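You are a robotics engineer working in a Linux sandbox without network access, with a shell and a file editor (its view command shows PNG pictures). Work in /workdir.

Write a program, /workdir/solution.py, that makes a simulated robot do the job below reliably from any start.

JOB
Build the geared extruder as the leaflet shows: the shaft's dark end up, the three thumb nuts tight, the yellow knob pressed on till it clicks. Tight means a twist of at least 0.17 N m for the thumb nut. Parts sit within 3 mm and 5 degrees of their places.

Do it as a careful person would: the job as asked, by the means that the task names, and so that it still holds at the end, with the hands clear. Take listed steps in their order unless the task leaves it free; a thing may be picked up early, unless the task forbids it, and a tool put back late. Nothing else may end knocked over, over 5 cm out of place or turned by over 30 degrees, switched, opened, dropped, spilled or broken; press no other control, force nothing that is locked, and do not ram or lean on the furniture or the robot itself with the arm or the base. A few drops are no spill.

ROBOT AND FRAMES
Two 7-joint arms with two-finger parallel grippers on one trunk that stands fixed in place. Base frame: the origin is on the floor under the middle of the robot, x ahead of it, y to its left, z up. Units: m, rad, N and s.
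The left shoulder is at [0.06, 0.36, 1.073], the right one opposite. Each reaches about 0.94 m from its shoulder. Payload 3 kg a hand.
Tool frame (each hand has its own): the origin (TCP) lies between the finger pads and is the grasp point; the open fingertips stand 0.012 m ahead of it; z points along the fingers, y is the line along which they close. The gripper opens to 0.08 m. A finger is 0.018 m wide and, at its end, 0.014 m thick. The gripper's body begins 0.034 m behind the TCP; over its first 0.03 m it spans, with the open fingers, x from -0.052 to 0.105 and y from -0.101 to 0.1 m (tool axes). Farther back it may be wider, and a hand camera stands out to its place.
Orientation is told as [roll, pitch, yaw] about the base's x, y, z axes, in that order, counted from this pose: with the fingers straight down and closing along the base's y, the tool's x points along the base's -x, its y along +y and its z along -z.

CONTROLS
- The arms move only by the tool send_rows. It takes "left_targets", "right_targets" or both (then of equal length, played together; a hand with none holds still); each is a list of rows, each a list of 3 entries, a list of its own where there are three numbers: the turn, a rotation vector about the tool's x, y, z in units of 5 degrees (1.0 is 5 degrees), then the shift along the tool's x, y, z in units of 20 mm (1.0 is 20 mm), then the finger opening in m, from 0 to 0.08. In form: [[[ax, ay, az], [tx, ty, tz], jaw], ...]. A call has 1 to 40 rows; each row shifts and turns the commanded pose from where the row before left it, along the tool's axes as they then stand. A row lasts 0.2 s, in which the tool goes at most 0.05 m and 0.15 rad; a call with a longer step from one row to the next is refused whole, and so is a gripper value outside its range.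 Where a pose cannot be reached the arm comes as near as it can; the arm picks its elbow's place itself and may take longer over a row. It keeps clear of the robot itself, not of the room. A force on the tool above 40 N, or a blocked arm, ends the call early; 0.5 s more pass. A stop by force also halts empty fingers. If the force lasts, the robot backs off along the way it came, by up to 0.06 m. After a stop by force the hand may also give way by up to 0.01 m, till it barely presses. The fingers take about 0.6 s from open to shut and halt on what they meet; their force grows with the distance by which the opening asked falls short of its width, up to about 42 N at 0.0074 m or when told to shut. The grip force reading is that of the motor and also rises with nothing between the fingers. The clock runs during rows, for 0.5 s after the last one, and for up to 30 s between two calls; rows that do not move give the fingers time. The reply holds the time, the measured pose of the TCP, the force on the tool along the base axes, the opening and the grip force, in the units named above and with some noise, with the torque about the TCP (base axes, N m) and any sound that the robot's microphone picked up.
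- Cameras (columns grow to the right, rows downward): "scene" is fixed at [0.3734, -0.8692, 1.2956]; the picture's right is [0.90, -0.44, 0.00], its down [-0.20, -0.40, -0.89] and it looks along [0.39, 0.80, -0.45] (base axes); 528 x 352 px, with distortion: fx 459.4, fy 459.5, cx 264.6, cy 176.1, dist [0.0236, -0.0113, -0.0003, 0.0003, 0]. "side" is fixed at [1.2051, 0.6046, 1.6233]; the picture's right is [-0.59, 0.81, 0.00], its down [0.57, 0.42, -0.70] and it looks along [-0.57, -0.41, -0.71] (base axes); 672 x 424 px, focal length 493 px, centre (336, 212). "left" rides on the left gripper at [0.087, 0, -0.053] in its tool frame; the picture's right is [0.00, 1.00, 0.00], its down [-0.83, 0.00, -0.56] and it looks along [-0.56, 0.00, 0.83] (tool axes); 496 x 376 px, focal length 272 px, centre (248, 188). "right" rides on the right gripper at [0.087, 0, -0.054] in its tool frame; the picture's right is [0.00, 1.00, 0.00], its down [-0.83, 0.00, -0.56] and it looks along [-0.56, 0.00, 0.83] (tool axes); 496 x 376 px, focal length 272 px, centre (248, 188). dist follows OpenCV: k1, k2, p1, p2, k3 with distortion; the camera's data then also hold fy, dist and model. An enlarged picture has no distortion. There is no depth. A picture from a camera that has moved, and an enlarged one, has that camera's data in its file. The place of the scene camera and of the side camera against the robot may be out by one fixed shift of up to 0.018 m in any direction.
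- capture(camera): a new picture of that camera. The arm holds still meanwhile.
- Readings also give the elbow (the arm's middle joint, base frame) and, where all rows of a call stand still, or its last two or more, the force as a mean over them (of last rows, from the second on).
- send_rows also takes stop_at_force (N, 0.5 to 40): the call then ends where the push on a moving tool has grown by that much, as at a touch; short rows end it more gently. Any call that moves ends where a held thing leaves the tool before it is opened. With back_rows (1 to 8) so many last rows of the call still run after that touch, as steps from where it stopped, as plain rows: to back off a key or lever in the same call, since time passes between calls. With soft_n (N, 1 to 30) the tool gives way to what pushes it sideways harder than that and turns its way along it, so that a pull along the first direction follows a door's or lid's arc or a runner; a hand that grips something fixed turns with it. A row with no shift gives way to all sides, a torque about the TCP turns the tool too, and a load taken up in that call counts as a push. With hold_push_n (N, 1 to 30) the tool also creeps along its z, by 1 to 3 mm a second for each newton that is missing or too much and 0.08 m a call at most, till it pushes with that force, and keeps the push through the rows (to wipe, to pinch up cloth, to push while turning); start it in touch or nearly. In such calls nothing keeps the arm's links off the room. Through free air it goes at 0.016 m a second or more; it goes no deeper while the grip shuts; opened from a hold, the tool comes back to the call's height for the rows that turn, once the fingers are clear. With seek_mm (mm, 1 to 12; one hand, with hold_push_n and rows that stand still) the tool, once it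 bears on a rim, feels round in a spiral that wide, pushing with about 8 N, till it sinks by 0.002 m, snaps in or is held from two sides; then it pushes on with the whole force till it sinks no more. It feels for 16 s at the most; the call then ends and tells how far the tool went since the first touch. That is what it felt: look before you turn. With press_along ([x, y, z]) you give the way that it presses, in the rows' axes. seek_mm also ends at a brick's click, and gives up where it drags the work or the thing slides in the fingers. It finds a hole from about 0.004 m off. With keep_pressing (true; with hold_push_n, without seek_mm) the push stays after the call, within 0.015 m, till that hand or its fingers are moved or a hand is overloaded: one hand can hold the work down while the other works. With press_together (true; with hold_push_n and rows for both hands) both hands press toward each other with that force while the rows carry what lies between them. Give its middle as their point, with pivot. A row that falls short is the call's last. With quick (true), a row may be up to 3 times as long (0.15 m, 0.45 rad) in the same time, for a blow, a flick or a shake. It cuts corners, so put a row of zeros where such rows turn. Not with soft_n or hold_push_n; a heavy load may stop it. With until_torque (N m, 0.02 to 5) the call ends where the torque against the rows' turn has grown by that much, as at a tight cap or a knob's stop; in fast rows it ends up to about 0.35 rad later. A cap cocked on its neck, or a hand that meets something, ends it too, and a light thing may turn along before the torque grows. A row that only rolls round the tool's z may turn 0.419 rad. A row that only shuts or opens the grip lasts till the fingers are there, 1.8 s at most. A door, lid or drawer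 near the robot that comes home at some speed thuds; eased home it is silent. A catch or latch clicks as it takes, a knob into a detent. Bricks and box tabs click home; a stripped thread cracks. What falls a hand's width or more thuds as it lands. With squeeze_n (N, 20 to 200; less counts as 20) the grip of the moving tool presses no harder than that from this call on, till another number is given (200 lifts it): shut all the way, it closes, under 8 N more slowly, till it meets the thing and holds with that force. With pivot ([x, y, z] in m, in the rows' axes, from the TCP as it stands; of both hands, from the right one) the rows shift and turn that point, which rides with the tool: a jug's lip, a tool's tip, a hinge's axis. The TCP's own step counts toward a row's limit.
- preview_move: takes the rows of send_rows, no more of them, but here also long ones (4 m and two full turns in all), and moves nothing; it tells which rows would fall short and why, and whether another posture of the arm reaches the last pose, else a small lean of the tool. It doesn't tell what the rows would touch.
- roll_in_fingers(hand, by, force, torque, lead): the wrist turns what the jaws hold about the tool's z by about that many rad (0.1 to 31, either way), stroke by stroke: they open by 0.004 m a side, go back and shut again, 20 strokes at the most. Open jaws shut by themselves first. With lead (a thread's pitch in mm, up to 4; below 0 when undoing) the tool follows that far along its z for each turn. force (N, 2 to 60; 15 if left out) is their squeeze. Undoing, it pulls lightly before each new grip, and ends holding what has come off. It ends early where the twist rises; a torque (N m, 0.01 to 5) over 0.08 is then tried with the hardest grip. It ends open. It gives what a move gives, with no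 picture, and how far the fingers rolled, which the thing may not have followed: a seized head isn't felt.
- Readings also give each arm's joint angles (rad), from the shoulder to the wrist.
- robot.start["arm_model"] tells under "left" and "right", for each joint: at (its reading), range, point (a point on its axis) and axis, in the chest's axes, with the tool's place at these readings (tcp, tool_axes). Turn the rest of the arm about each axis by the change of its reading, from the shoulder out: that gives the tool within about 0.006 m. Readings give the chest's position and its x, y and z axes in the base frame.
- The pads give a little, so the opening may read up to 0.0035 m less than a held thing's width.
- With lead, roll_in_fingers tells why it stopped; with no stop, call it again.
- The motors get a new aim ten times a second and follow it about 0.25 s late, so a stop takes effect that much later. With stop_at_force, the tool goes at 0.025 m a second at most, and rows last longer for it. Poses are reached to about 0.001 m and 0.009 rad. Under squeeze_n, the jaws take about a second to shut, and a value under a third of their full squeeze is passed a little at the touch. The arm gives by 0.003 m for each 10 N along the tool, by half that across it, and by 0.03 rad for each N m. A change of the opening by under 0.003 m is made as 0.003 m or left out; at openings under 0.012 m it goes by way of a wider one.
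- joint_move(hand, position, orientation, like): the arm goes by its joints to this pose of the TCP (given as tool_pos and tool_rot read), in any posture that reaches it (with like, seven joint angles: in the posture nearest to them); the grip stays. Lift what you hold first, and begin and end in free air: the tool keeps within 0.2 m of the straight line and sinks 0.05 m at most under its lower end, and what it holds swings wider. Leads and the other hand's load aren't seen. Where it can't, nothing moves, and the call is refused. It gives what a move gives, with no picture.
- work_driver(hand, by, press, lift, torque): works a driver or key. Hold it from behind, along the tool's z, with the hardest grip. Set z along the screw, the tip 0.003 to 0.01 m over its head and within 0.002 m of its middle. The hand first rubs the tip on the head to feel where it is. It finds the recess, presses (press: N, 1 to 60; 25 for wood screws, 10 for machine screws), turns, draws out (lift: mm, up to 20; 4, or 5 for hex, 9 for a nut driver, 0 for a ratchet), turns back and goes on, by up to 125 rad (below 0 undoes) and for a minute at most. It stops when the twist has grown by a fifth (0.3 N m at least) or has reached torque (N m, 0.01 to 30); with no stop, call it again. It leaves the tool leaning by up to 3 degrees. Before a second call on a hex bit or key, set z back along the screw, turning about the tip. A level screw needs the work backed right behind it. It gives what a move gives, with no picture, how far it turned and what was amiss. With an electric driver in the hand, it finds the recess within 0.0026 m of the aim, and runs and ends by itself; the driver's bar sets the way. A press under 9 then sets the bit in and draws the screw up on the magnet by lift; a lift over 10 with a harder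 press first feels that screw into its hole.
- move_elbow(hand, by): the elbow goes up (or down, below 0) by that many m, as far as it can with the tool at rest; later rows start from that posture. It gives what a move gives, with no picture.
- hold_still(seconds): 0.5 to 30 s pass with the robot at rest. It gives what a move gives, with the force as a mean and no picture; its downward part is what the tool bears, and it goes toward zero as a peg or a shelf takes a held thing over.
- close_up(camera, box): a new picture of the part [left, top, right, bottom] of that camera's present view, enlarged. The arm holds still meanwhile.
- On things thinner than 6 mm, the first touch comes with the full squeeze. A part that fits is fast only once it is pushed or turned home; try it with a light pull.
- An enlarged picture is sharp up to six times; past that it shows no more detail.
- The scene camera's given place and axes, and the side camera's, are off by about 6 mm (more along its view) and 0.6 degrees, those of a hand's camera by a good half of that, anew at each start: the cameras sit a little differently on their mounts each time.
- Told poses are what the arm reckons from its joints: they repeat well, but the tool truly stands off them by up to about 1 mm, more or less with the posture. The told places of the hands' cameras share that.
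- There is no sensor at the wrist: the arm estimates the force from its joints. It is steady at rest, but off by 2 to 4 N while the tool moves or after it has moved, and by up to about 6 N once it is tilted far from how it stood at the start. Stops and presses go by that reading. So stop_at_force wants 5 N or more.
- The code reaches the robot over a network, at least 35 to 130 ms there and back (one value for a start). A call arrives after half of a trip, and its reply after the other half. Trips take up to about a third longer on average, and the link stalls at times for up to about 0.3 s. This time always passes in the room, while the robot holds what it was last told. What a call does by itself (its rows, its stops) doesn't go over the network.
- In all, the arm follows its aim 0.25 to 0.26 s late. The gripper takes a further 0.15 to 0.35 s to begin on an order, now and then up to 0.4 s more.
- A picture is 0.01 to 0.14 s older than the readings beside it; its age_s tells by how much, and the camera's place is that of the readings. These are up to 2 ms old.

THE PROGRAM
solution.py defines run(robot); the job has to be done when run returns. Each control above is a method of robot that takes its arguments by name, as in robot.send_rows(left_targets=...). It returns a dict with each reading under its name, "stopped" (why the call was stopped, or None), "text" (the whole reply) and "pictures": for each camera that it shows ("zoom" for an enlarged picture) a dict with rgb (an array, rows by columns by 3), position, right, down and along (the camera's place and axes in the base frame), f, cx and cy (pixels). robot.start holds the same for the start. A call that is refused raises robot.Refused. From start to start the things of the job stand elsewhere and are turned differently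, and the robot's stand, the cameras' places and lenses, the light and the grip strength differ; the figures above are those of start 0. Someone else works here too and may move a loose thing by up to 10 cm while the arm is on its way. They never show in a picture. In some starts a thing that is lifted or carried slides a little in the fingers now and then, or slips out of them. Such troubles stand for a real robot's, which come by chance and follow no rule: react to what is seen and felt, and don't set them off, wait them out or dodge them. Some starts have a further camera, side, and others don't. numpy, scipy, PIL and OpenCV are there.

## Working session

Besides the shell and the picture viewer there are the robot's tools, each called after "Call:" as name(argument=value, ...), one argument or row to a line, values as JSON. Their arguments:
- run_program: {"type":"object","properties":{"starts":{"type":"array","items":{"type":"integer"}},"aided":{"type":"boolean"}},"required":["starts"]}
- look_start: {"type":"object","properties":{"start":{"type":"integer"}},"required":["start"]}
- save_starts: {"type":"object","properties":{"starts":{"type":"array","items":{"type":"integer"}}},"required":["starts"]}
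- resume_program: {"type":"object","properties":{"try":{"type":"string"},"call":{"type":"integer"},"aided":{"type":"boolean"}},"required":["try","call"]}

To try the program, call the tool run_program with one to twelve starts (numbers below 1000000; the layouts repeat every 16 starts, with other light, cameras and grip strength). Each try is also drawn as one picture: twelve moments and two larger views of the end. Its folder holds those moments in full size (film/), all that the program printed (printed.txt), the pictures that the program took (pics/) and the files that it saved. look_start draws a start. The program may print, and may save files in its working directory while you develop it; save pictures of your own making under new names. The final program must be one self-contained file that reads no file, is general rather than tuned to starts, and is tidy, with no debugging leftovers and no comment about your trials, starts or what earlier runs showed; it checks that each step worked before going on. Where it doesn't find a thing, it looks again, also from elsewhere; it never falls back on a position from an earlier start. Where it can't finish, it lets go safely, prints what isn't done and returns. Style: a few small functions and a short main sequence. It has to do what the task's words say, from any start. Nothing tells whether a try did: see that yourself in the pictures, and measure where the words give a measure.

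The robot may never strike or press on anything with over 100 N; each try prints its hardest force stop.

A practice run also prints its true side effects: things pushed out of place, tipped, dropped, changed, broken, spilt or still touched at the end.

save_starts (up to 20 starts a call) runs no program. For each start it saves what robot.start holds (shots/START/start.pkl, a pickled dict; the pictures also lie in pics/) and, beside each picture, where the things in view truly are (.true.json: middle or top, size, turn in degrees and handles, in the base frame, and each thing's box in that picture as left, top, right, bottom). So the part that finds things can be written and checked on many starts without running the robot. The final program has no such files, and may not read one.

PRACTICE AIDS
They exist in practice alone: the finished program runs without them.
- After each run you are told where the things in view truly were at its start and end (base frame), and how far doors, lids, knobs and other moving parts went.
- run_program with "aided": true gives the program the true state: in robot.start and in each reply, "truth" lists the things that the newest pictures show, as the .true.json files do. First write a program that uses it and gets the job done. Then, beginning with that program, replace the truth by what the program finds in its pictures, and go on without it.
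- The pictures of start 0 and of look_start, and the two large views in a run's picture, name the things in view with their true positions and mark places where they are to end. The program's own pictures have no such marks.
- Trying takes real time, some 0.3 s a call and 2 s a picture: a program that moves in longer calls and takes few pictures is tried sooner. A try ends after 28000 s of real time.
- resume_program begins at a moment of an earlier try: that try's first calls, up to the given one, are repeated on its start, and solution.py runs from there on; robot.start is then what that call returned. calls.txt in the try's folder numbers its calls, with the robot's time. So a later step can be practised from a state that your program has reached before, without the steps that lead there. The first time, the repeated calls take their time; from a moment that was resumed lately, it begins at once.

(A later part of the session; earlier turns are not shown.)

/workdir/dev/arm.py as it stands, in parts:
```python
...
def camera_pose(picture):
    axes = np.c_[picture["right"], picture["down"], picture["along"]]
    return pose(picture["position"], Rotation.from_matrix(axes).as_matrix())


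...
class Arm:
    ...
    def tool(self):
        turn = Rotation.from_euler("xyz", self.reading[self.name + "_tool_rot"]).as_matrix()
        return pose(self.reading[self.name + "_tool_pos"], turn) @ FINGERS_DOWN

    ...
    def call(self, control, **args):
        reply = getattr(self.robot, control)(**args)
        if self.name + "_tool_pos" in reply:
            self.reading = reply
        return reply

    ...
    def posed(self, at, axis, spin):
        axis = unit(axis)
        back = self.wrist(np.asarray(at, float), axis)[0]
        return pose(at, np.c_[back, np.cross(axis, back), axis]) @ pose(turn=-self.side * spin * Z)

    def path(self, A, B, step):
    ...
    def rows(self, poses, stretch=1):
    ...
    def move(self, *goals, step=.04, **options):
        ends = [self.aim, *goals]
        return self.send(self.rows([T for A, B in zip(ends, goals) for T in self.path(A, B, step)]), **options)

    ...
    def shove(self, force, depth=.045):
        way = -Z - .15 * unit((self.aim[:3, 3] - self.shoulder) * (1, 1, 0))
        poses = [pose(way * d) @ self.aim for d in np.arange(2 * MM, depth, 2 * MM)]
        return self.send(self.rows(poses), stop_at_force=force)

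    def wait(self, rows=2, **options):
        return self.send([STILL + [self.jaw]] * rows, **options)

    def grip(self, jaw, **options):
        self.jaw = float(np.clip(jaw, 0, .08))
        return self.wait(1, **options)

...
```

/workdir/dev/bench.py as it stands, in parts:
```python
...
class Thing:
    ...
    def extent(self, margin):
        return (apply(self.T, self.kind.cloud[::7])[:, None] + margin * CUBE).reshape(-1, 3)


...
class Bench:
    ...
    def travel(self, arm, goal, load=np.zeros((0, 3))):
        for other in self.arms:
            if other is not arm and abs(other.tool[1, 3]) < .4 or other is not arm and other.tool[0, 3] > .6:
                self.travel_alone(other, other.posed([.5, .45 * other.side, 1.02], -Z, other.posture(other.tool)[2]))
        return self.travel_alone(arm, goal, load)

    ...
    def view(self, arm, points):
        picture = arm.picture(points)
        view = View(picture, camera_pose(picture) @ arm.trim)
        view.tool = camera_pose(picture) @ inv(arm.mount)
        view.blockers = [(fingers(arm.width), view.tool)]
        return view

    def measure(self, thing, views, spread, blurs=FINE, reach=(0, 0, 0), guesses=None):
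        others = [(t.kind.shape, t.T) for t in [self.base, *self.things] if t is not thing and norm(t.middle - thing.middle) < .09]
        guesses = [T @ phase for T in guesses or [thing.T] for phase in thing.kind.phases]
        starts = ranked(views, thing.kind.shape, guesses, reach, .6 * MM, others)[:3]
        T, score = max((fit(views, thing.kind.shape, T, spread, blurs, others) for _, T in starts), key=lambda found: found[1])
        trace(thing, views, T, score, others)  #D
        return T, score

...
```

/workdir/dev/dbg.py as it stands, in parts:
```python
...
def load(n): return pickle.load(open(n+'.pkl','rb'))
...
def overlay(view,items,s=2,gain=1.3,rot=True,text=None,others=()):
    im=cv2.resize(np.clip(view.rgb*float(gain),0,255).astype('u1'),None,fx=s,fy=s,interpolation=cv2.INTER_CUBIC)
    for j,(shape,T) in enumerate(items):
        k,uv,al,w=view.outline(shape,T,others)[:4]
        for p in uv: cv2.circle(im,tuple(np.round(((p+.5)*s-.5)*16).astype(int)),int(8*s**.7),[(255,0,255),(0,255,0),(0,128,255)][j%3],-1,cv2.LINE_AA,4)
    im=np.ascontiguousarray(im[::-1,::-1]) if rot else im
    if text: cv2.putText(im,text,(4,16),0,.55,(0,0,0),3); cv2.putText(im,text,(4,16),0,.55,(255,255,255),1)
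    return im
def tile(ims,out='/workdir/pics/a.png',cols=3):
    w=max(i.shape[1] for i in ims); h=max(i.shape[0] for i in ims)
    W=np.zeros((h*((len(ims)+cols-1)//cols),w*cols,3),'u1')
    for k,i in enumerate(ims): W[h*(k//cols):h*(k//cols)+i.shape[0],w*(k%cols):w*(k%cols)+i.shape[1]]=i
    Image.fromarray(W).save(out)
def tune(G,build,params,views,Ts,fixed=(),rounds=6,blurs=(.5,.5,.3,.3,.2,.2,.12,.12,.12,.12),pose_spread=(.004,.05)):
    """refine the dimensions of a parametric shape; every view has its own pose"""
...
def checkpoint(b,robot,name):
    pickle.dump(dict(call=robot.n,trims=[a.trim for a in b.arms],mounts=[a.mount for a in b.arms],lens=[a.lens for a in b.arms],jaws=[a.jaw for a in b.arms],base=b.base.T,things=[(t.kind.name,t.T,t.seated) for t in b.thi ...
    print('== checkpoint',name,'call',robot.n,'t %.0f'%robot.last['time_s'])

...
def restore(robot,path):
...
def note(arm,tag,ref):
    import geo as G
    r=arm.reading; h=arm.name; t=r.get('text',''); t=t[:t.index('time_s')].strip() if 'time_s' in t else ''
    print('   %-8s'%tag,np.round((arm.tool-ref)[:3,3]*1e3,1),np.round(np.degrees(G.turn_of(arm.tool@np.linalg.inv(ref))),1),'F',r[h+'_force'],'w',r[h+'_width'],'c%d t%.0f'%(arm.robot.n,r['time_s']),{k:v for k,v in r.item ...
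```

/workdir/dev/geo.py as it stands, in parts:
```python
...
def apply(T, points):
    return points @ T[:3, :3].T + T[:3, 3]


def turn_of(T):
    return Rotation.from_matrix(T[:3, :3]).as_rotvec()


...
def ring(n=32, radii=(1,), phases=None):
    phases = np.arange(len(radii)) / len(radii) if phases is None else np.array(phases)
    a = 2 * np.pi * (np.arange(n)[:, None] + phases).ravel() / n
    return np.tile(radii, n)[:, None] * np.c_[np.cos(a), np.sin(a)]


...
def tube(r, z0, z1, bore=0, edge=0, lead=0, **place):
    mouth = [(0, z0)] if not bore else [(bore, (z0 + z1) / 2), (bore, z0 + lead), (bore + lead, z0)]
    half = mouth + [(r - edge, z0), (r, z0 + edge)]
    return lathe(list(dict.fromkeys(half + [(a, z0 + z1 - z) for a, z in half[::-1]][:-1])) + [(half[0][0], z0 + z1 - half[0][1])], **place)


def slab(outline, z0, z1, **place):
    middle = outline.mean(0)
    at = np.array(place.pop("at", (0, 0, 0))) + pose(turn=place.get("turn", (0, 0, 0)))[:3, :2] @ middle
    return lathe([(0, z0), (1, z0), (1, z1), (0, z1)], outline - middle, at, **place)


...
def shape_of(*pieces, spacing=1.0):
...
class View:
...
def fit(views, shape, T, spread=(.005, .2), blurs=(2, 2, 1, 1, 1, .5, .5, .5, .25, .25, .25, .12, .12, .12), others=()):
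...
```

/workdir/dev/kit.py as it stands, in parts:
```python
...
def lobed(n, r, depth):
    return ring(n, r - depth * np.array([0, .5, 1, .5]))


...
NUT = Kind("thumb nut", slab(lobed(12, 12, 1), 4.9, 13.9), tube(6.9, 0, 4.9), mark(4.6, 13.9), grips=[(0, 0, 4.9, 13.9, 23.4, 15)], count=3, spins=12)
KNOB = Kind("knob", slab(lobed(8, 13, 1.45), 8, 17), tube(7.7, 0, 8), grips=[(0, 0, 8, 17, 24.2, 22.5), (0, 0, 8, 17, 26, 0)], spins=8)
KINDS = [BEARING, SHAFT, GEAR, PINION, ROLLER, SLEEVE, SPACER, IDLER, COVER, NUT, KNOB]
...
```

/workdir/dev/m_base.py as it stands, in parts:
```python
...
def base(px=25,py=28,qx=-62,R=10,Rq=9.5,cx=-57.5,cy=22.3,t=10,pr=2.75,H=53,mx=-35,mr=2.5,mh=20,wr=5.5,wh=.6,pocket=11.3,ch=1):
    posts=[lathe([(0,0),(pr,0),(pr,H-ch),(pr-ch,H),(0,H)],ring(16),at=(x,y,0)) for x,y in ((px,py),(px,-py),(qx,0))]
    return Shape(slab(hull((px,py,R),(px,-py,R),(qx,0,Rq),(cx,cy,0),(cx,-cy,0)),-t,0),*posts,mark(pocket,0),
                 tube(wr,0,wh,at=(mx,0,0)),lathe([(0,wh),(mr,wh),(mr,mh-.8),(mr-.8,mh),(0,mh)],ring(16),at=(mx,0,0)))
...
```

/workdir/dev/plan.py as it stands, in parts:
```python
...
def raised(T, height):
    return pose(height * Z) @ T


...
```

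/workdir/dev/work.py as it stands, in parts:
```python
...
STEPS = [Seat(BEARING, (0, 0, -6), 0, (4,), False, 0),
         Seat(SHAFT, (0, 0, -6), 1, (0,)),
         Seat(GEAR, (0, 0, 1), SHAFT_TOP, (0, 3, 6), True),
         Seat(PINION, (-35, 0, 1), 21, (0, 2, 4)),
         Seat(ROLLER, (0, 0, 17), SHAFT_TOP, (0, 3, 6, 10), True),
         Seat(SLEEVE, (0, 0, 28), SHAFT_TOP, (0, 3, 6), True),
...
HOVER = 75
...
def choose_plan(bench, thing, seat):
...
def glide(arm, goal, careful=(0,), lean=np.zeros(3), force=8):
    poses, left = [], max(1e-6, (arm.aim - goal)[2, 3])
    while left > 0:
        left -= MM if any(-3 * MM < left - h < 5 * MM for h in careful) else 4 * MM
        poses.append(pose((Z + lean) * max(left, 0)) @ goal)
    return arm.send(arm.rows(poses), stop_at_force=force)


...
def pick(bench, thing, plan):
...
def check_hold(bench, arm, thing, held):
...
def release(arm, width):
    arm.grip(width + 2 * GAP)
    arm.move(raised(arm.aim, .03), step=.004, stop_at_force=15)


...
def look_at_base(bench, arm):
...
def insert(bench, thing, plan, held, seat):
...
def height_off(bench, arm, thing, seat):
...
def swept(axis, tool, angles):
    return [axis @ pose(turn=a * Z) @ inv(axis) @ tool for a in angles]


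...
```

```bash
cd /workdir; cat runs/024_start10/log.txt | cut -c1-180
```

```text
turn     [ 0.6  -0.49  5.71] yaw 55 F [ 0.8 -0.6  4.1] Ttool [ 0.21 -0.16 -0.14] w 0.023 c252 t458.4 21:39:37
ease     [ 0.1  -0.1   6.11] yaw 55 F [ 0.6 -0.7  0.1] Ttool [ 0.09 -0.1  -0.06] w 0.023 c253 t459.2 21:39:42
    f001_base score 0.67 moved [-0.59 -0.47 -0.35] turned [ 0.3  0.1 -0. ] at [795.7 -65.8 797.6] tilt 0.3
    f002_nut score 0.65 moved [ 0.11 -0.44  0.51] turned [ 0.9 -0.7  1.4] at [824.  -89.4 849.7] tilt 0.9
   seated at [-0.48  0.21  6.51]
right 119.99999999999999 pitch -12 [-2.49 -0.67 17.9 ] 1.0894014084092032
there    [0.06 0.15 0.59] yaw 176 F [-1.1  2.7  0.9] Ttool [-0.18  0.48 -0.02] w 0.031 c261 t472.6 21:40:00
    f003_nut score 0.49 moved [-0.25  0.64 -0.11] turned [-0.5  0.2 -1.2] at [823.7 -88.7 849.6] tilt 0.4
   nut at [-0.05  1.08  6.4 ]
   turned 0.0
== checkpoint s0 call 262 t 473
centred  [0.35 1.12 0.37] yaw 177 F [-1.2  2.3 -0.2] Ttool [-0.08  0.36 -0.09] w 0.031 c263 t473.6 21:40:01
turned   [ 0.59 -0.33  0.11] yaw 57 F [ 0.3 -2.   1.8] Ttool [ 0.09  0.07 -0.11] w 0.0226 c264 t476.4 21:40:20
back     [0.37 0.48 0.4 ] yaw 177 F [-0.1  1.3  0.1] Ttool [-0.18  0.21  0.05] w 0.0316 c265 t479.0 21:40:25
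turned   [ 0.3  -0.16 -0.2 ] yaw 57 F [ 0.6 -1.   1.6] Ttool [ 0.32 -0.19 -0.28] w 0.0224 c266 t482.2 21:40:48
back     [0.02 0.76 0.38] yaw 177 F [0.  0.7 0.4] Ttool [-0.05  0.21 -0.06] w 0.0314 c267 t484.8 21:40:53
turned   [ 1.2  -0.32  0.5 ] yaw 57 F [ 1.3 -2.1  2. ] Ttool [ 0.05  0.03 -0.03] w 0.0232 c268 t487.4 21:41:08
back     [0.26 0.46 0.58] yaw 177 F [-1.7  1.8 -0.2] Ttool [ 0.15  0.34 -0.09] w 0.0312 c269 t490.1 21:41:13
    f004_nut score 0.51 moved [ 0.14  0.04 -1.67] turned [-0.2  0.1  1.2] at [823.9 -88.7 847.9] tilt 0.2
   nut at [0.09 1.12 4.74]
   turned 360.0
== checkpoint s3 call 270 t 490
centred  [-0.44  1.89  0.5 ] yaw 177 F [-0.6  1.7 -1.3] Ttool [ 0.05  0.25 -0.23] w 0.0312 c271 t491.2 21:41:14
turned   [ 0.85 -0.43  1.19] yaw 56 F [ 1.7 -2.2  1.6] Ttool [ 0.18 -0.01  0.07] w 0.0229 c272 t493.8 21:41:29
back     [-0.05  2.47  0.49] yaw 177 F [-0.6  1.5  0. ] Ttool [-0.02  0.27 -0.09] w 0.0309 c273 t496.4 21:41:33
turned   [ 1.1  -0.71  0.99] yaw 56 F [ 1.9 -1.9  1.4] Ttool [ 0.2  -0.33  0.12] w 0.0224 c274 t499.2 21:41:51
back     [-0.18  2.46  0.49] yaw 177 F [-1.1  3.4 -0.7] Ttool [-0.14  0.46 -0.13] w 0.0314 c275 t502.0 21:41:57
turned   [ 1.24 -0.22  1.29] yaw 56 F [ 1.5 -1.4  1.8] Ttool [ 0.3   0.07 -0.18] w 0.023 c276 t505.2 21:42:15
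back     [0.13 1.49 1.1 ] yaw 177 F [-0.4  3.2 -0.5] Ttool [-0.12  0.43 -0.15] w 0.031 c277 t507.9 21:42:19
    f005_nut score 0.50 moved [-0.07 -0.05 -0.35] turned [-0.1 -0.   0.8] at [823.8 -88.7 847.5] tilt 0.3
   nut at [0.02 1.08 4.39]
   turned 719.9999999999999
== checkpoint s6 call 278 t 508
centred  [-0.01  1.86  0.18] yaw 177 F [-0.8  1.9  0.2] Ttool [-0.16  0.29 -0.21] w 0.031 c279 t508.9 21:42:20
turned   [ 0.8  -0.12  0.21] yaw 57 F [ 1.6 -2.4  1. ] Ttool [ 0.3  -0.2   0.03] w 0.023 c280 t511.9 21:42:37
back     [0.12 0.96 0.68] yaw 177 F [-0.5  1.6 -0.2] Ttool [-0.01  0.22 -0.1 ] w 0.031 c281 t514.7 21:42:42
turned   [0.34 0.08 0.8 ] yaw 56 F [ 1.6 -1.4  0.2] Ttool [ 0.13 -0.14 -0.12] w 0.0224 c282 t517.3 21:42:57
back     [-0.04  1.81  0.99] yaw 177 F [-1.1  1.7  1.7] Ttool [ 0.12  0.35 -0.14] w 0.0314 c283 t520.1 21:43:02
turned   [0.93 0.22 1.01] yaw 57 F [ 0.3 -1.   0.9] Ttool [ 0.23 -0.23 -0.02] w 0.023 c284 t522.9 21:43:19
back     [-0.23  1.75  0.99] yaw 177 F [-0.8  2.4 -0.1] Ttool [-0.06  0.23 -0.17] w 0.031 c285 t525.7 21:43:29
    f006_nut score 0.51 moved [ 0.4   0.16 -1.07] turned [-0.1  0.  -0.2] at [824.2 -88.6 846.5] tilt 0.3
   nut at [0.42 1.23 3.32]
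   turned 1080.0
== checkpoint s9 call 286 t 526
centred  [ 1.53  1.12 -0.03] yaw 176 F [-0.8  1.9 -0.8] Ttool [-0.1   0.25 -0.21] w 0.031 c287 t526.7 21:43:32
turned   [1.12 0.02 0.2 ] yaw 56 F [ 0.8 -2.   1.4] Ttool [ 0.39  0.17 -0.05] w 0.0228 c288 t529.4 21:43:51
back     [1.28 0.92 0.37] yaw 177 F [-1.2  2.1 -0.5] Ttool [-0.15  0.31 -0.29] w 0.0318 c289 t532.0 21:43:55
turned   [1.26 0.23 1.01] yaw 56 F [-0.3 -1.7  1. ] Ttool [ 0.18 -0.1  -0.06] w 0.0223 c290 t534.8 21:44:11
back     [1.54 0.86 1.38] yaw 177 F [-0.7  2.7 -0.5] Ttool [ 0.09  0.35 -0.3 ] w 0.0314 c291 t537.4 21:44:16
turned   [0.97 0.27 1.01] yaw 56 F [-0.7 -1.2  0.1] Ttool [ 0.19 -0.09 -0.22] w 0.0231 c292 t540.2 21:44:33
back     [0.61 1.22 2.09] yaw 176 F [-1.5  3.  -0.3] Ttool [0.11 0.37 0.08] w 0.0311 c293 t542.8 21:44:37
    f007_nut score 0.54 moved [-0.19  0.01 -1.12] turned [-0.   0.  -0.4] at [824.  -88.6 845.4] tilt 0.4
   nut at [0.23 1.24 2.2 ]
   turned 1440.0000000000002
== checkpoint s12 call 294 t 543
centred  [ 0.33  1.51 -0.91] yaw 177 F [-0.8  1.7 -0.2] Ttool [ 0.16  0.25 -0.05] w 0.0311 c295 t543.8 21:44:38
turned   [ 0.73  0.3  -1.  ] yaw 57 F [ 0.5 -0.3  1.4] Ttool [ 0.16 -0.06 -0.02] w 0.0228 c296 t547.0 21:44:58
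back     [ 0.2   0.96 -0.22] yaw 177 F [-0.9  1.7  0.8] Ttool [-0.06  0.42 -0.14] w 0.0318 c297 t549.8 21:45:04
turned   [ 0.68  0.22 -0.4 ] yaw 56 F [ 1.8 -1.4  0.8] Ttool [0.33 0.11 0.08] w 0.0223 c298 t552.6 21:45:25
back     [ 0.38  1.86 -0.12] yaw 177 F [-0.2  1.6  0.5] Ttool [-0.08  0.26 -0.08] w 0.0314 c299 t555.5 21:45:33
turned   [1.   0.02 0.11] yaw 56 F [-0.5 -2.3  1.2] Ttool [ 0.18 -0.01  0.02] w 0.0231 c300 t558.2 21:45:54
back     [1.27 1.16 0.58] yaw 177 F [-0.4  1.7  0.9] Ttool [ 0.06  0.32 -0.03] w 0.0311 c301 t560.8 21:45:58
    f008_nut score 0.53 moved [ 0.01  0.65 -0.89] turned [-0.   0.   0.4] at [824.  -87.9 844.5] tilt 0.4
   nut at [0.24 1.89 1.31]
   turned 1800.0000000000005
== checkpoint s15 call 302 t 561
centred  [0.27 2.15 0.09] yaw 177 F [-0.2  2.   0.2] Ttool [ 0.07  0.31 -0.09] w 0.0311 c303 t561.8 21:45:59
turned   [ 0.84 -0.04  0.59] yaw 56 F [ 2.  -1.9  2.1] Ttool [0.3  0.02 0.02] w 0.0228 c304 t564.8 21:46:19
back     [-0.3   2.   -0.12] yaw 177 F [-0.5  1.4  0.4] Ttool [ 0.02  0.15 -0.22] w 0.0318 c305 t567.6 21:46:29
turned   [0.47 0.03 0.4 ] yaw 56 F [ 0.5 -1.7  0.6] Ttool [ 0.24 -0.21 -0.03] w 0.0223 c306 t570.4 21:46:50
back     [-0.15  2.09 -0.4 ] yaw 177 F [-1.4  1.7 -1.5] Ttool [ 0.02  0.19 -0.08] w 0.0314 c307 t573.0 21:46:57
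    [call 308 stopped: stopped in row 9 (right hand): the torque grew by the amount asked]
turned   [0.57 0.57 0.79] yaw 76 F [0.5 2.  0. ] Ttool [0.33 0.01 0.08] w 0.0223 c308 t576.2 21:47:12
still    [0.77 0.48 0.69] yaw 76 F [ 1.3  2.9 -0.1] Ttool [0.39 0.17 0.01] w 0.0222 c309 t577.4 21:47:17
== checkpoint 13 call 309 t 577
```

```bash
cd /workdir; cat > solution.py <<'E'
import sys,time; sys.path.insert(0,'/workdir/dev')
from dbg import *
from work import *
np.set_printoptions(precision=2,suppress=True,linewidth=150)
def run(robot):
    sys.stdout=open('log.txt','w',buffering=1)
    print(time.strftime('%X')); print(robot.start.get('text'))
    robot,b=restore(robot,'/workdir/runs/024_start10/ck_13.pkl')
    held,goal,axis,first,span,g=pickle.load(open('/workdir/runs/024_start10/hold15.pkl','rb'))
    arm=b.arms[1]; name='right'; arm.jaw=0.
    thing=[t for t in b.things if t.kind is NUT and t.seated][0]
    def log(tag):
        r=arm.reading; F=np.array(r[name+'_force']); Tq=arm.tool[:3,:3].T@np.array(r[name+'_wrist_torque'])
        print('%-8s'%tag,'yaw %.1f'%np.degrees(np.arctan2(arm.tool[1,1],arm.tool[0,1])),'cmd %.1f'%np.degrees(np.arctan2(arm.aim[1,1],arm.aim[0,1])),'F',F,'Ttool',Tq,'w',arm.width,'c%d t%.1f'%(robot.n,r['time_s']),[k for k in r if 'sound' in k])
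    send=lambda rows,**o: arm.call('send_rows',**{name+'_targets':rows},**o)['stopped']
    log('start')
    for k in range(2): send([STILL+[0.]]*3); log('still')
    for k in range(16):
        send(arm.rows(swept(axis,arm.aim,[-np.radians(1.5)]))+[STILL+[0.]]*2); log('step')
        if arm.tool[:3,2]@np.array(arm.reading[name+'_wrist_torque'])<-1.2: break
    print(arm.reading['text'])
    arm.grip(.032); log('open'); arm.move(raised(arm.aim,.06)); log('up')
    arm.move(arm.posed([.7,-.2,.95],-Z,-.8)); log('free')
    for a,n in ((0,3),(1.5,8),(20,5),(-20,5)):
        for k in range(n):
            send([[[0,0,a/5],[0,0,0],.032]]+[STILL+[.032]]*2); log('roll %g'%a)
    for thr in (.05,.1,.15):
        for sg in (1,-1):
            print(thr,send([[[0,0,sg*2],[0,0,0],.032]]*8,until_torque=thr)); log('sweep')
E
```

```text
(no output)
```

Call:
resume_program(
  try="024_start10",
  call=309,
)

```text
start 10: the program ran to its end; ended at 642 s after 48 calls; force stops 0; side effects: none; picture: runs/025_start10/film.png
truly, at the start (base frame, m): sealed bearing middle [0.745, 0.075, 0.758], turned -90.0 degrees; sealed bearing middle [0.745, 0.135, 0.758], turned -90.0 degrees; sealed bearing middle [0.745, 0.195, 0.758], turned -90.0 degrees; drive shaft middle [0.745, 0.255, 0.78], turned -90.0 degrees; large gear middle [0.695, -0.046, 0.757], turned 84.0 degrees; pinion middle [0.8, 0.142, 0.758], turned 72.0 degrees; brass drive roller middle [0.706, 0.258, 0.754], turned -112.0 degrees; nylon sleeve middle [0.855, 0.245, 0.759], turned -90.0 degrees; idler bridge middle [0.692, -0.164, 0.767], turned -8.0 degrees; long spacer middle [0.774, -0.243, 0.767], turned 71.0 degrees; bearing cover middle [0.835, -0.274, 0.763], turned -90.0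 degrees; thumb nut middle [0.793, -0.437, 0.747], turned -127.0 degrees; thumb nut middle [0.866, -0.413, 0.749], turned -102.0 degrees; thumb nut middle [0.725, -0.356, 0.756], turned 118.0 degrees; feed knob middle [0.77, -0.302, 0.757], turned -93.0 degrees
truly, at the end (base frame, m): sealed bearing middle [0.796, -0.084, 0.828], turned -1.0 degrees; sealed bearing middle [0.795, -0.065, 0.841], turned 4.0 degrees; drive shaft middle [0.795, -0.065, 0.823], turned -41.0 degrees; large gear middle [0.795, -0.065, 0.807], turned 93.0 degrees; pinion middle [0.796, -0.03, 0.808], turned -22.0 degrees; brass drive roller middle [0.795, -0.065, 0.821], turned 15.0 degrees; idler bridge middle [0.796, -0.082, 0.816], turned -91.0 degrees; long spacer middle [0.796, -0.003, 0.816], turned -16.0 degrees; bearing cover middle [0.795, -0.047, 0.839], turned -91.0 degrees; thumb nut middle [0.793, -0.437, 0.747], turned -127.0 degrees; thumb nut middle [0.866, -0.414, 0.749], turned -103.0 degrees; thumb nut middle [0.823, -0.089, 0.851], turned -32.0 degrees; feed knob middle [0.77, -0.302, 0.757], turned -93.0 degrees; extruder base middle [0.796, -0.046, 0.8], turned -91.0 degrees; extruder kit board middle [0.805, -0.055, 0.752], turned -90.0 degrees; extruder leaflet middle [1.082, -0.057, 0.873], turned -93.0 degrees
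```

```bash
cd /workdir; cat runs/025_start10/log.txt | grep -v "^left_\|^chest" | cut -c1-200
```

```text
21:56:50
time_s: 577.4
right_tool_pos: [0.822, -0.0883, 0.8616]
right_tool_rot: [-0.003, -0.225, -0.237]
right_force: [1.3, 2.9, -0.1]
right_mean force: [1.25, 2.77, -0.15]
right_wrist_torque: [-0.33, 0.25, -0.1]
right_width: 0.0222
right_grasp_force: 33.5
right_joint angles: [0.243, 1.025, 0.197, 1.079, -0.377, 0.892, 0.785]
right_elbow: [0.3591, -0.2691, 1.1679]
right joints allow a turn about the tool's z of: [1.396, -4.538]
start    yaw 76.4 cmd 76.4 F [ 1.3  2.9 -0.1] Ttool [0.39 0.17 0.01] w 0.0222 c309 t577.4 []
still    yaw 76.4 cmd 76.4 F [1.4 3.1 0. ] Ttool [ 0.39  0.14 -0.04] w 0.0222 c310 t578.5 []
still    yaw 76.4 cmd 76.4 F [1.1 2.8 0. ] Ttool [ 0.43  0.16 -0.07] w 0.0222 c311 t579.7 []
step     yaw 75.2 cmd 74.9 F [-0.2  1.3  0.1] Ttool [ 0.39  0.17 -0.13] w 0.0222 c312 t581.7 []
step     yaw 73.7 cmd 73.4 F [-0.3  0.2  1.2] Ttool [ 0.38  0.01 -0.07] w 0.0222 c313 t582.8 []
step     yaw 72.5 cmd 71.9 F [-0.2  0.8  1.2] Ttool [ 0.27  0.06 -0.13] w 0.0222 c314 t584.0 []
step     yaw 70.9 cmd 70.4 F [-0.1  1.6 -1.1] Ttool [ 0.3   0.03 -0.03] w 0.0222 c315 t585.2 []
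step     yaw 69.4 cmd 68.9 F [-0.9  0.3 -1.1] Ttool [ 0.25 -0.07 -0.19] w 0.0222 c316 t586.4 []
step     yaw 67.9 cmd 67.4 F [-2.3  1.   0.5] Ttool [ 0.4  -0.17 -0.15] w 0.0222 c317 t587.6 []
step     yaw 66.6 cmd 65.9 F [-1.5 -1.  -0.2] Ttool [ 0.24 -0.08 -0.25] w 0.0222 c318 t588.8 []
step     yaw 65.0 cmd 64.4 F [-1.   0.  -0.1] Ttool [ 0.3  -0.01 -0.31] w 0.0222 c319 t589.9 []
step     yaw 63.4 cmd 62.9 F [-1.   1.1 -0.6] Ttool [ 0.23 -0.15 -0.43] w 0.0223 c320 t591.1 []
step     yaw 62.2 cmd 61.4 F [-1.4  2.   0.2] Ttool [ 0.31 -0.01 -0.43] w 0.0223 c321 t592.3 []
step     yaw 60.6 cmd 59.9 F [ 0.   0.3 -0.7] Ttool [ 0.28 -0.11 -0.32] w 0.0223 c322 t593.5 []
step     yaw 59.1 cmd 58.4 F [-1.5 -0.2  0. ] Ttool [ 0.34 -0.1  -0.31] w 0.0223 c323 t594.7 []
step     yaw 57.5 cmd 56.9 F [-0.8  1.1 -0.1] Ttool [ 0.23 -0.09 -0.35] w 0.0223 c324 t595.9 []
step     yaw 56.1 cmd 55.4 F [-1.1  1.5  0. ] Ttool [ 0.   -0.24 -0.29] w 0.0223 c325 t597.0 []
step     yaw 54.6 cmd 53.9 F [ 0.2  1.1 -0.6] Ttool [ 0.05 -0.15 -0.25] w 0.0224 c326 t598.2 []
step     yaw 52.9 cmd 52.4 F [ 0.4  0.5 -0.4] Ttool [ 0.17 -0.08 -0.17] w 0.0226 c327 t599.4 []
time_s: 599.4
right_tool_pos: [0.8225, -0.0886, 0.8621]
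right_tool_rot: [0.0, -0.225, -0.647]
right_force: [0.4, 0.5, -0.4]
right_mean force: [0.08, 0.39, -0.4]
right_wrist_torque: [-0.21, 0.06, 0.13]
right_width: 0.0226
right_grasp_force: 33.5
right_joint angles: [0.325, 1.075, 0.098, 0.953, -0.328, 1.019, 1.175]
right_elbow: [0.358, -0.2509, 1.1512]
right joints allow a turn about the tool's z of: [1.047, -4.887]
open     yaw 52.4 cmd 52.4 F [0.  0.8 0.8] Ttool [ 0.35 -0.2   0.02] w 0.0324 c328 t601.4 []
up       yaw 52.4 cmd 52.4 F [ 0.1  0.2 -0.5] Ttool [ 0.12 -0.08 -0.27] w 0.0324 c329 t602.4 []
free     yaw 149.9 cmd 149.9 F [-0.3  1.8 -1. ] Ttool [ 0.15  0.16 -0.24] w 0.0324 c330 t606.9 []
roll 0   yaw 149.8 cmd 149.9 F [ 0.3  2.4 -0.7] Ttool [ 0.09  0.25 -0.21] w 0.0324 c331 t608.1 []
roll 0   yaw 149.8 cmd 149.9 F [ 0.2  2.4 -0.7] Ttool [ 0.09  0.25 -0.21] w 0.0324 c332 t609.3 []
roll 0   yaw 149.8 cmd 149.9 F [ 0.1  2.3 -0.7] Ttool [ 0.09  0.23 -0.21] w 0.0324 c333 t610.5 []
roll 1.5 yaw 148.8 cmd 149.9 F [-0.5  1.  -0.4] Ttool [ 0.07  0.09 -0.27] w 0.0324 c334 t611.7 []
roll 1.5 yaw 146.9 cmd 149.9 F [0.2 1.  0. ] Ttool [-0.12  0.14 -0.3 ] w 0.0324 c335 t612.9 []
roll 1.5 yaw 145.7 cmd 149.9 F [-0.2  2.   1. ] Ttool [ 0.01  0.17 -0.28] w 0.0324 c336 t614.0 []
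roll 1.5 yaw 143.9 cmd 149.9 F [0.  2.4 0.1] Ttool [ 0.03  0.21 -0.17] w 0.0324 c337 t615.2 []
roll 1.5 yaw 142.4 cmd 149.9 F [0.4 0.7 1. ] Ttool [-0.08  0.15 -0.16] w 0.0324 c338 t616.4 []
roll 1.5 yaw 141.1 cmd 149.9 F [0.7 0.5 0.1] Ttool [-0.09  0.15 -0.  ] w 0.0324 c339 t617.6 []
roll 1.5 yaw 139.6 cmd 149.9 F [-0.1  0.3 -0.2] Ttool [-0.01  0.17 -0.04] w 0.0324 c340 t618.8 []
roll 1.5 yaw 138.1 cmd 149.9 F [-0.3  0.8  0.4] Ttool [ 0.07  0.19 -0.01] w 0.0324 c341 t620.0 []
roll 20  yaw 117.9 cmd 149.9 F [-0.3  0.6  0.7] Ttool [ 0.06  0.14 -0.12] w 0.0324 c342 t621.1 []
roll 20  yaw 98.0 cmd 149.9 F [-1.2  2.8 -1.3] Ttool [0.37 0.08 0.02] w 0.0324 c343 t622.3 []
roll 20  yaw 78.0 cmd 149.9 F [-1.   0.8 -1. ] Ttool [ 0.08 -0.17 -0.02] w 0.0324 c344 t623.5 []
roll 20  yaw 58.1 cmd 149.9 F [-0.1  0.6  1.3] Ttool [-0.05 -0.06  0.13] w 0.0324 c345 t624.7 []
roll 20  yaw 37.9 cmd 149.9 F [-0.4  0.8  0.8] Ttool [ 0.03 -0.09 -0.25] w 0.0324 c346 t625.9 []
roll -20 yaw 58.1 cmd 149.9 F [-0.1  0.8 -0.3] Ttool [ 0.01 -0.15 -0.07] w 0.0324 c347 t627.1 []
roll -20 yaw 78.1 cmd 149.9 F [0.3 0.8 1. ] Ttool [ 0.12 -0.03 -0.09] w 0.0324 c348 t628.3 []
roll -20 yaw 98.0 cmd 149.9 F [-1.5  1.4 -0.3] Ttool [ 0.38  0.07 -0.08] w 0.0324 c349 t629.5 []
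roll -20 yaw 118.0 cmd 149.9 F [-0.2  1.5 -1.7] Ttool [0.1  0.1  0.14] w 0.0324 c350 t630.6 []
roll -20 yaw 137.9 cmd 149.9 F [-0.1  1.2  0.1] Ttool [ 0.2   0.17 -0.06] w 0.0324 c351 t631.8 []
    [call 352 stopped: stopped in row 5 (right hand): the torque grew by the amount asked]
0.05 stopped in row 5 (right hand): the torque grew by the amount asked; the commanded pose is now the measured one
sweep    yaw 103.8 cmd 149.9 F [-1.4  2.2 -0.6] Ttool [0.33 0.16 0.01] w 0.0324 c352 t633.4 []
    [call 353 stopped: stopped in row 2 (right hand): the torque grew by the amount asked]
0.05 stopped in row 2 (right hand): the torque grew by the amount asked; the commanded pose is now the measured one
sweep    yaw 105.5 cmd 149.9 F [ 0.2  1.3 -0.4] Ttool [ 0.16  0.02 -0.07] w 0.0324 c353 t634.2 []
    [call 354 stopped: stopped in row 4 (right hand): the torque grew by the amount asked]
0.1 stopped in row 4 (right hand): the torque grew by the amount asked; the commanded pose is now the measured one
sweep    yaw 86.0 cmd 149.9 F [-0.5  1.4  0.8] Ttool [ 0.22 -0.18 -0.19] w 0.0324 c354 t635.5 []
    [call 355 stopped: stopped in row 2 (right hand): the torque grew by the amount asked]
0.1 stopped in row 2 (right hand): the torque grew by the amount asked; the commanded pose is now the measured one
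sweep    yaw 89.4 cmd 149.9 F [-1.   0.4 -0.1] Ttool [ 0.19  0.01 -0.11] w 0.0324 c355 t636.4 []
0.15 None
sweep    yaw 9.2 cmd 149.9 F [-0.5  1.9  0.1] Ttool [-0.08 -0.33  0.14] w 0.0324 c356 t638.9 []
0.15 None
sweep    yaw 89.5 cmd 149.9 F [ 1.6  0.9 -0.2] Ttool [ 0.08  0.18 -0.1 ] w 0.0324 c357 t641.5 []
```

```bash
cd /workdir; cat > solution.py <<'E'
import sys,time; sys.path.insert(0,'/workdir/dev')
from dbg import *
from work import *
np.set_printoptions(precision=2,suppress=True,linewidth=190)
def run(robot):
    sys.stdout=open('log.txt','w',buffering=1)
    print(time.strftime('%X'))
    robot,b=restore(robot,'/workdir/runs/024_start10/ck_13.pkl')
    held,goal,axis,first,span,g=pickle.load(open('/workdir/runs/024_start10/hold15.pkl','rb'))
    arm=b.arms[1]; name='right'; arm.jaw=0.
    thing=[t for t in b.things if t.kind is NUT and t.seated][0]
    tz=lambda: arm.tool[:3,2]@np.array(arm.reading[name+'_wrist_torque'])
    send=lambda rows,**o: arm.call('send_rows',**{name+'_targets':rows},**o)['stopped']
    def look():
        v=b.view(arm,thing.extent(.008)); T,sc=b.measure(thing,[v],(.001,.001,.001,.01,.01,.2),reach=(0,0,.003)); thing.T=T
        print('   nut at',(T-goal)[:3,3]/MM,'phase %.1f'%(np.degrees(np.arctan2(T[1,0],T[0,0]))%30),[t for t in arm.reading.get('truth',[]) if 0]); return T
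    arm.grip(.032); arm.move(first); arm.wait(2); look()
    tools=swept(axis,first,-np.radians(np.arange(5,61,5)))
    for rep in range(3):
        arm.aim=arm.tool; arm.move(first); arm.aim=first; arm.grip(0); A=[];W=[];L=[]
        for T in tools:
            send(arm.rows([T])); A.append(tz()); W.append(arm.width*1e3); L.append(np.degrees(turn_of(arm.tool@inv(T))[2]))
        print('grip',np.array(A),'mean %.2f'%np.mean(A),'force',arm.reading[name+'_grasp_force']); print('  w',np.array(W)); print('  lag',np.array(L))
        arm.grip(.032); A=[];L=[]
        for T in tools[-2::-1]+[first]:
            send(arm.rows([T])); A.append(tz()); L.append(np.degrees(turn_of(arm.tool@inv(T))[2]))
        print('free',np.array(A),'mean %.2f'%np.mean(A)); print('  lag',np.array(L))
        look(); print(time.strftime('%X'))
    arm.move(raised(arm.aim,.04))
    seat=STEPS[14]
    thing = min((t for t in b.things if t.kind is seat.kind and not t.seated), key=lambda t: norm(t.middle - b.base.middle))
    plan,direct=choose_plan(b,thing,seat); G=plan.grasp.tool
    print(direct,plan.arm.name,plan.cost,'pitch %.0f' % np.degrees(np.arctan2(G[2, 0], -G[2, 2])), 'tcp', G[:3, 3] / MM)
    held=pick(b,thing,plan); arm=plan.arm
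    local=inv(b.base.T)@plan.goal
    b.travel(arm, raised(plan.goal, HOVER * MM - local[2, 3]) @ inv(held), apply(held, thing.kind.cloud))
    held = check_hold(b, arm, thing, held); look_at_base(b,arm)
    goal=raised(b.base.T@local,46.6*MM-local[2,3]); tool=goal@inv(held)
    thing.T=goal; thing.seated=True
    checkpoint(b,robot,14)
    glide(arm,tool,(0,4*MM,9*MM),force=6); note(arm,'down',tool)
    arm.shove(27); note(arm,'shoved',tool); print(arm.reading['text'])
    release(arm,plan.grasp.width); height_off(b,arm,thing,seat)
E
```

```text
(no output)
```

Call:
resume_program(
  try="024_start10",
  call=309,
)

```text
start 10: the program crashed; ended at 658 s after 91 calls; force stops 0; side effects: none; picture: runs/026_start10/film.png
truly, at the start (base frame, m): sealed bearing middle [0.745, 0.075, 0.758], turned -90.0 degrees; sealed bearing middle [0.745, 0.135, 0.758], turned -90.0 degrees; sealed bearing middle [0.745, 0.195, 0.758], turned -90.0 degrees; drive shaft middle [0.745, 0.255, 0.78], turned -90.0 degrees; large gear middle [0.695, -0.046, 0.757], turned 84.0 degrees; pinion middle [0.8, 0.142, 0.758], turned 72.0 degrees; brass drive roller middle [0.706, 0.258, 0.754], turned -112.0 degrees; nylon sleeve middle [0.855, 0.245, 0.759], turned -90.0 degrees; idler bridge middle [0.692, -0.164, 0.767], turned -8.0 degrees; long spacer middle [0.774, -0.243, 0.767], turned 71.0 degrees; bearing cover middle [0.835, -0.274, 0.763], turned -90.0 degrees; thumb nut middle [0.793, -0.437, 0.747], turned -127.0 degrees; thumb nut middle [0.866, -0.413, 0.749], turned -102.0 degrees; thumb nut middle [0.725, -0.356, 0.756], turned 118.0 degrees; feed knob middle [0.77, -0.302, 0.757], turned -93.0 degrees
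truly, at the end (base frame, m): sealed bearing middle [0.795, -0.065, 0.841], turned 2.0 degrees; drive shaft middle [0.795, -0.065, 0.823], turned -43.0 degrees; large gear middle [0.795, -0.065, 0.807], turned 93.0 degrees; pinion middle [0.796, -0.03, 0.808], turned -22.0 degrees; brass drive roller middle [0.795, -0.065, 0.821], turned 15.0 degrees; idler bridge middle [0.795, -0.082, 0.816], turned -91.0 degrees; long spacer middle [0.796, -0.003, 0.816], turned -16.0 degrees; bearing cover middle [0.795, -0.047, 0.839], turned -91.0 degrees; thumb nut middle [0.793, -0.437, 0.747], turned -127.0 degrees; thumb nut middle [0.866, -0.414, 0.749], turned -103.0 degrees; thumb nut middle [0.823, -0.09, 0.851], turned -37.0 degrees; feed knob middle [0.77, -0.302, 0.757], turned -93.0 degrees; extruder kit board middle [0.805, -0.055, 0.752], turned -90.0 degrees; extruder base middle [0.795, -0.046, 0.8], turned -91.0 degrees; extruder leaflet middle [1.082, -0.057, 0.873], turned -93.0 degrees
Traceback (most recent call last):
  File "solution.py", line 34, in run
    held=pick(b,thing,plan); arm=plan.arm
  File "/workdir/dev/work.py", line 119, in pick
    raise Trouble("it is not where it was")
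work.Trouble: it is not where it was
```

```bash
cd /workdir; cat runs/026_start10/log.txt | grep -v "^left_\|^chest" | cut -c1-200
```

```text
22:00:23
    f001_nut score 0.55 moved [-0.47 -0.35 -0.68] turned [0.  0.1 4.2] at [823.6 -88.3 843.8] tilt 0.3
   nut at [-0.23  1.54  0.63] phase 16.6 []
grip [-0.44 -0.37 -0.4  -0.18 -0.12 -0.24 -0.26 -0.31 -0.36 -0.44 -0.4  -0.49] mean -0.33 force 34.2
  w [22.7 22.8 23.  23.1 22.9 22.6 22.3 22.3 22.3 22.3 22.6 23. ]
  lag [ 0.29  0.56  0.46  0.26  0.17 -0.    0.3   0.6   0.64  0.74  0.47  0.54]
free [-0.07  0.06 -0.05 -0.06 -0.12 -0.1  -0.02 -0.19 -0.2  -0.17 -0.05 -0.02] mean -0.08
  lag [-0.05 -0.03 -0.1   0.05 -0.08 -0.23 -0.19 -0.22  0.2  -0.11 -0.08 -0.16]
    f002_nut score 0.64 moved [-0.13 -0.77 -0.44] turned [ 0.   0.  10.2] at [823.4 -89.  843.3] tilt 0.3
   nut at [-0.35  0.78  0.19] phase 26.8 []
22:01:26
grip [-0.07 -0.2  -0.61 -0.4  -0.37 -0.24 -0.14 -0.05  0.16 -0.11 -0.44 -0.25] mean -0.23 force 34.4
  w [22.7 22.3 22.3 22.6 22.9 23.1 23.  22.8 22.6 22.3 22.4 22.8]
  lag [ 0.21  0.25  0.89  0.59  0.73  0.65  0.35  0.11 -0.08  0.69  0.9   0.57]
free [-0.12 -0.09 -0.09 -0.09  0.22  0.13 -0.01 -0.12 -0.26 -0.1  -0.12  0.02] mean -0.05
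  lag [-0.04 -0.11 -0.04  0.13  0.09  0.22  0.15  0.13  0.09  0.13  0.21  0.22]
    f003_nut score 0.62 moved [-0.23 -0.36  0.05] turned [-0.   0.  -2.1] at [823.2 -89.4 843.4] tilt 0.3
   nut at [-0.58  0.42  0.24] phase 24.7 []
22:02:25
grip [-0.2  -0.03 -0.41 -0.6  -0.48 -0.41 -0.17 -0.23 -0.02 -0.1  -0.56 -0.48] mean -0.31 force 34.2
  w [22.8 22.4 22.3 22.6 22.8 23.  23.1 23.  22.6 22.3 22.3 22.7]
  lag [0.4  0.01 0.44 0.6  0.29 0.19 0.06 0.23 0.21 0.1  0.78 0.57]
free [-0.19 -0.18 -0.08 -0.1  -0.1  -0.13 -0.1   0.07 -0.    0.11  0.02 -0.1 ] mean -0.07
  lag [ 0.01 -0.18 -0.02 -0.14 -0.11 -0.13 -0.21  0.13 -0.17  0.05  0.14  0.09]
    f004_nut score 0.60 moved [ 0.3  -0.41  0.25] turned [ 0.1 -0.  -1.5] at [823.5 -89.8 843.6] tilt 0.3
   nut at [-0.28  0.    0.48] phase 23.1 []
22:03:28
True right 1.1873104748660577 pitch 8 tcp [ 1.73  0.   21.03]
    f005_knob score 0.32 moved [ 0.4  -0.49  0.97] turned [-0.6 -0.6 -0.3] at [ 770.4 -302.5  749.5] tilt 0.8
```

```bash
cd /workdir; ls runs/026_start10/pics | tail -4; python3 - <<'E'
import sys,glob; sys.path.insert(0,'dev')
from dbg import *
p=sorted(glob.glob('runs/026_start10/pics/*.png'))[-1]
ims=[np.array(Image.open('runs/026_start10/f005_knob.jpg')),np.array(Image.open(p).convert('RGB'))[::-1,::-1]]
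tile([cv2.resize(i,None,fx=1.5,fy=1.5) for i in ims],cols=2)
E
```

```text
449_zoom.json
449_zoom.png
452_zoom.json
452_zoom.png
```

View /workdir/pics/a.png

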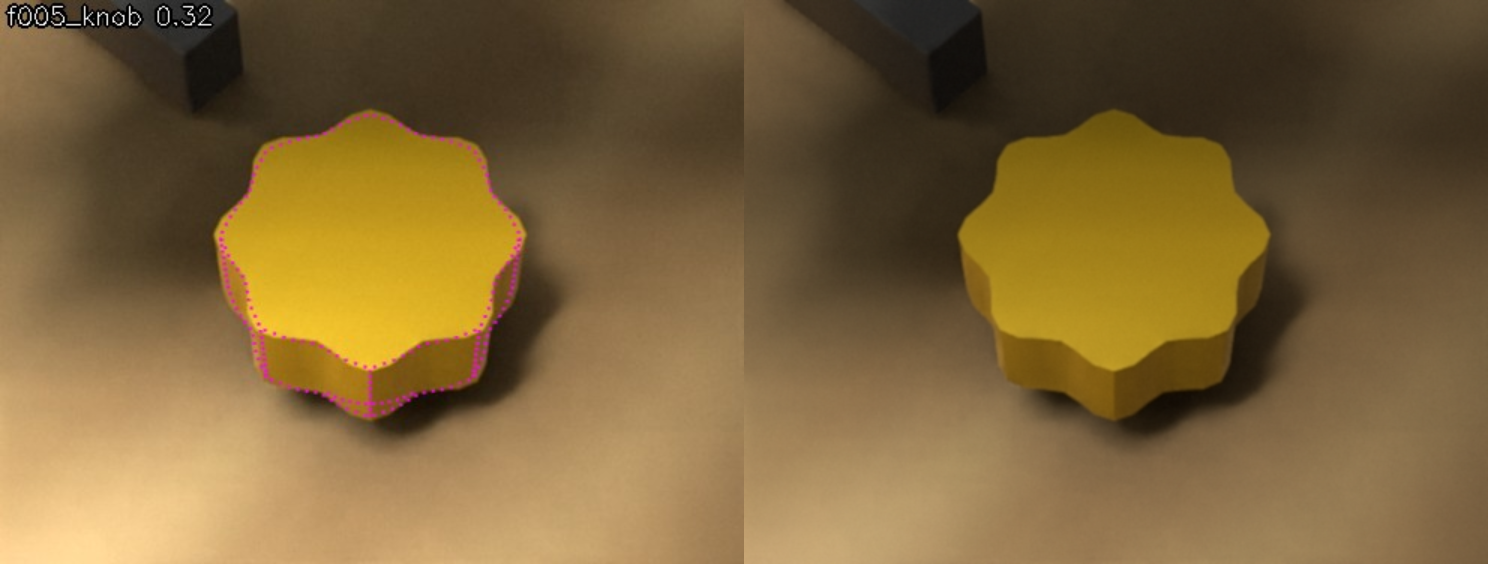

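```bash
cd /workdir; cat runs/026_start10/pics/452_zoom.json | head -30; python3 - <<'E'
import sys,glob,json; sys.path.insert(0,'dev')
s=open('dev/kit.py').read()
s=s.replace("    return ring(n, r - depth * np.array([0, .5, 1, .5]))","    return ring(n, r - depth * np.sin(np.pi * np.arange(0, 48, n) / 48) ** 2)")
open('dev/kit.py','w').write(s)
from dbg import *
from work import *
import geo as G
c=pickle.load(open('runs/024_start10/ck_13.pkl','rb'))
j=json.load(open('runs/026_start10/pics/452_zoom.json')); j['rgb']=np.array(Image.open('runs/026_start10/pics/452_zoom.png').convert('RGB'))
v=View(j,camera_pose(j)@c['trims'][1])
T=[T for n,T,s in c['things'] if n=='knob'][0]
def build(R,d,z0,z1,h): return shape_of(slab(lobed(8,R,d),z0,z1),tube(h,0,z0))
S=build(13.3,1.6,8,17,7.7); T,sc=fit([v],S,T,(.002,.002,.0002,.005,.005,.1)); print(sc,T[:3,3])
p,Ts=tune(G,build,dict(R=13.3,d=1.6,z0=8,z1=17,h=7.7),[v],[T],fixed=('z1',),pose_spread=(.0003,.003))
tile([overlay(v,[(build(**p),Ts[0])])],cols=1)
E
grep -l knob -r dev/*.py; ls runs/007_start8 runs/006_start8 | head -80
```

```text
{"position": [0.7171, -0.2452, 0.8741], "right": [0.741, 0.6714, 0.0046], "down": [0.6005, -0.6658, 0.4429], "along": [0.3004, -0.3254, -0.8966], "f": 1023.7, "cx": 259.3, "cy": 90.3, "age_s": 0.108}0.4656409771604376 [ 0.77066439 -0.30280997  0.74864041]
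{'R': '13.63(0.08)', 'd': '1.98(0.15)', 'z0': '7.93(0.31)', 'h': '8.37(0.28)'} [0.83]
dev/campaign1.py
dev/kit.py
dev/m_parts.py
dev/truthy.py
runs/006_start8:
bearing0.pkl
bearing0.png
bearing1.pkl
bearing1.png
c0.pkl
c0.png
c1.pkl
c1.png
c10.pkl
c10.png
c11.pkl
c11.png
c2.pkl
c2.png
c3.pkl
c3.png
c4.pkl
c4.png
c5.pkl
c5.png
c6.pkl
c6.png
c7.pkl
c7.png
c8.pkl
c8.png
c9.pkl
c9.png
calls.txt
cover0.pkl
cover0.png
cover1.pkl
cover1.png
cover2.pkl
cover2.png
d0.pkl
d0.png
d1.pkl
d1.png
d2.pkl
d2.png
d3.pkl
d3.png
d4.pkl
d4.png
film.png
gear0.pkl
gear0.png
gear1.pkl
gear1.png
idler0.pkl
idler0.png
idler1.pkl
idler1.png
idler2.pkl
idler2.png
idler3.pkl
idler3.png
knob0.pkl
knob0.png
knob1.pkl
knob1.png
knob2.pkl
knob2.png
nut0.pkl
nut0.png
nut1.pkl
nut1.png
nut2.pkl
nut2.png
pinion0.pkl
pinion0.png
pinion1.pkl
pinion1.png
printed.txt
roller0.pkl
roller0.png
roller1.pkl
roller1.png
```

```bash
cd /workdir; sed -i 's/slab(lobed(8, 13, 1.45), 8, 17), tube(7.7, 0, 8), grips=\[(0, 0, 8, 17, 24.2, 22.5), (0, 0, 8, 17, 26, 0)\]/slab(lobed(8, 13.55, 1.95), 8, 17), tube(8, 0, 8), grips=[(0, 0, 8, 17, 25.2, 22.5)]/' dev/kit.py; grep KNOB dev/kit.py | head -1; python3 - <<'E'
s=open('solution.py').read()
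a=s.index("    arm.grip(.032); arm.move(first)"); b=s.index("    arm.move(raised(arm.aim,.04))")
s=s[:a]+"    arm.grip(.032)\n"+s[b:]
open('solution.py','w').write(s)
E
```

```text
KNOB = Kind("knob", slab(lobed(8, 13.55, 1.95), 8, 17), tube(8, 0, 8), grips=[(0, 0, 8, 17, 25.2, 22.5)], spins=8)
```

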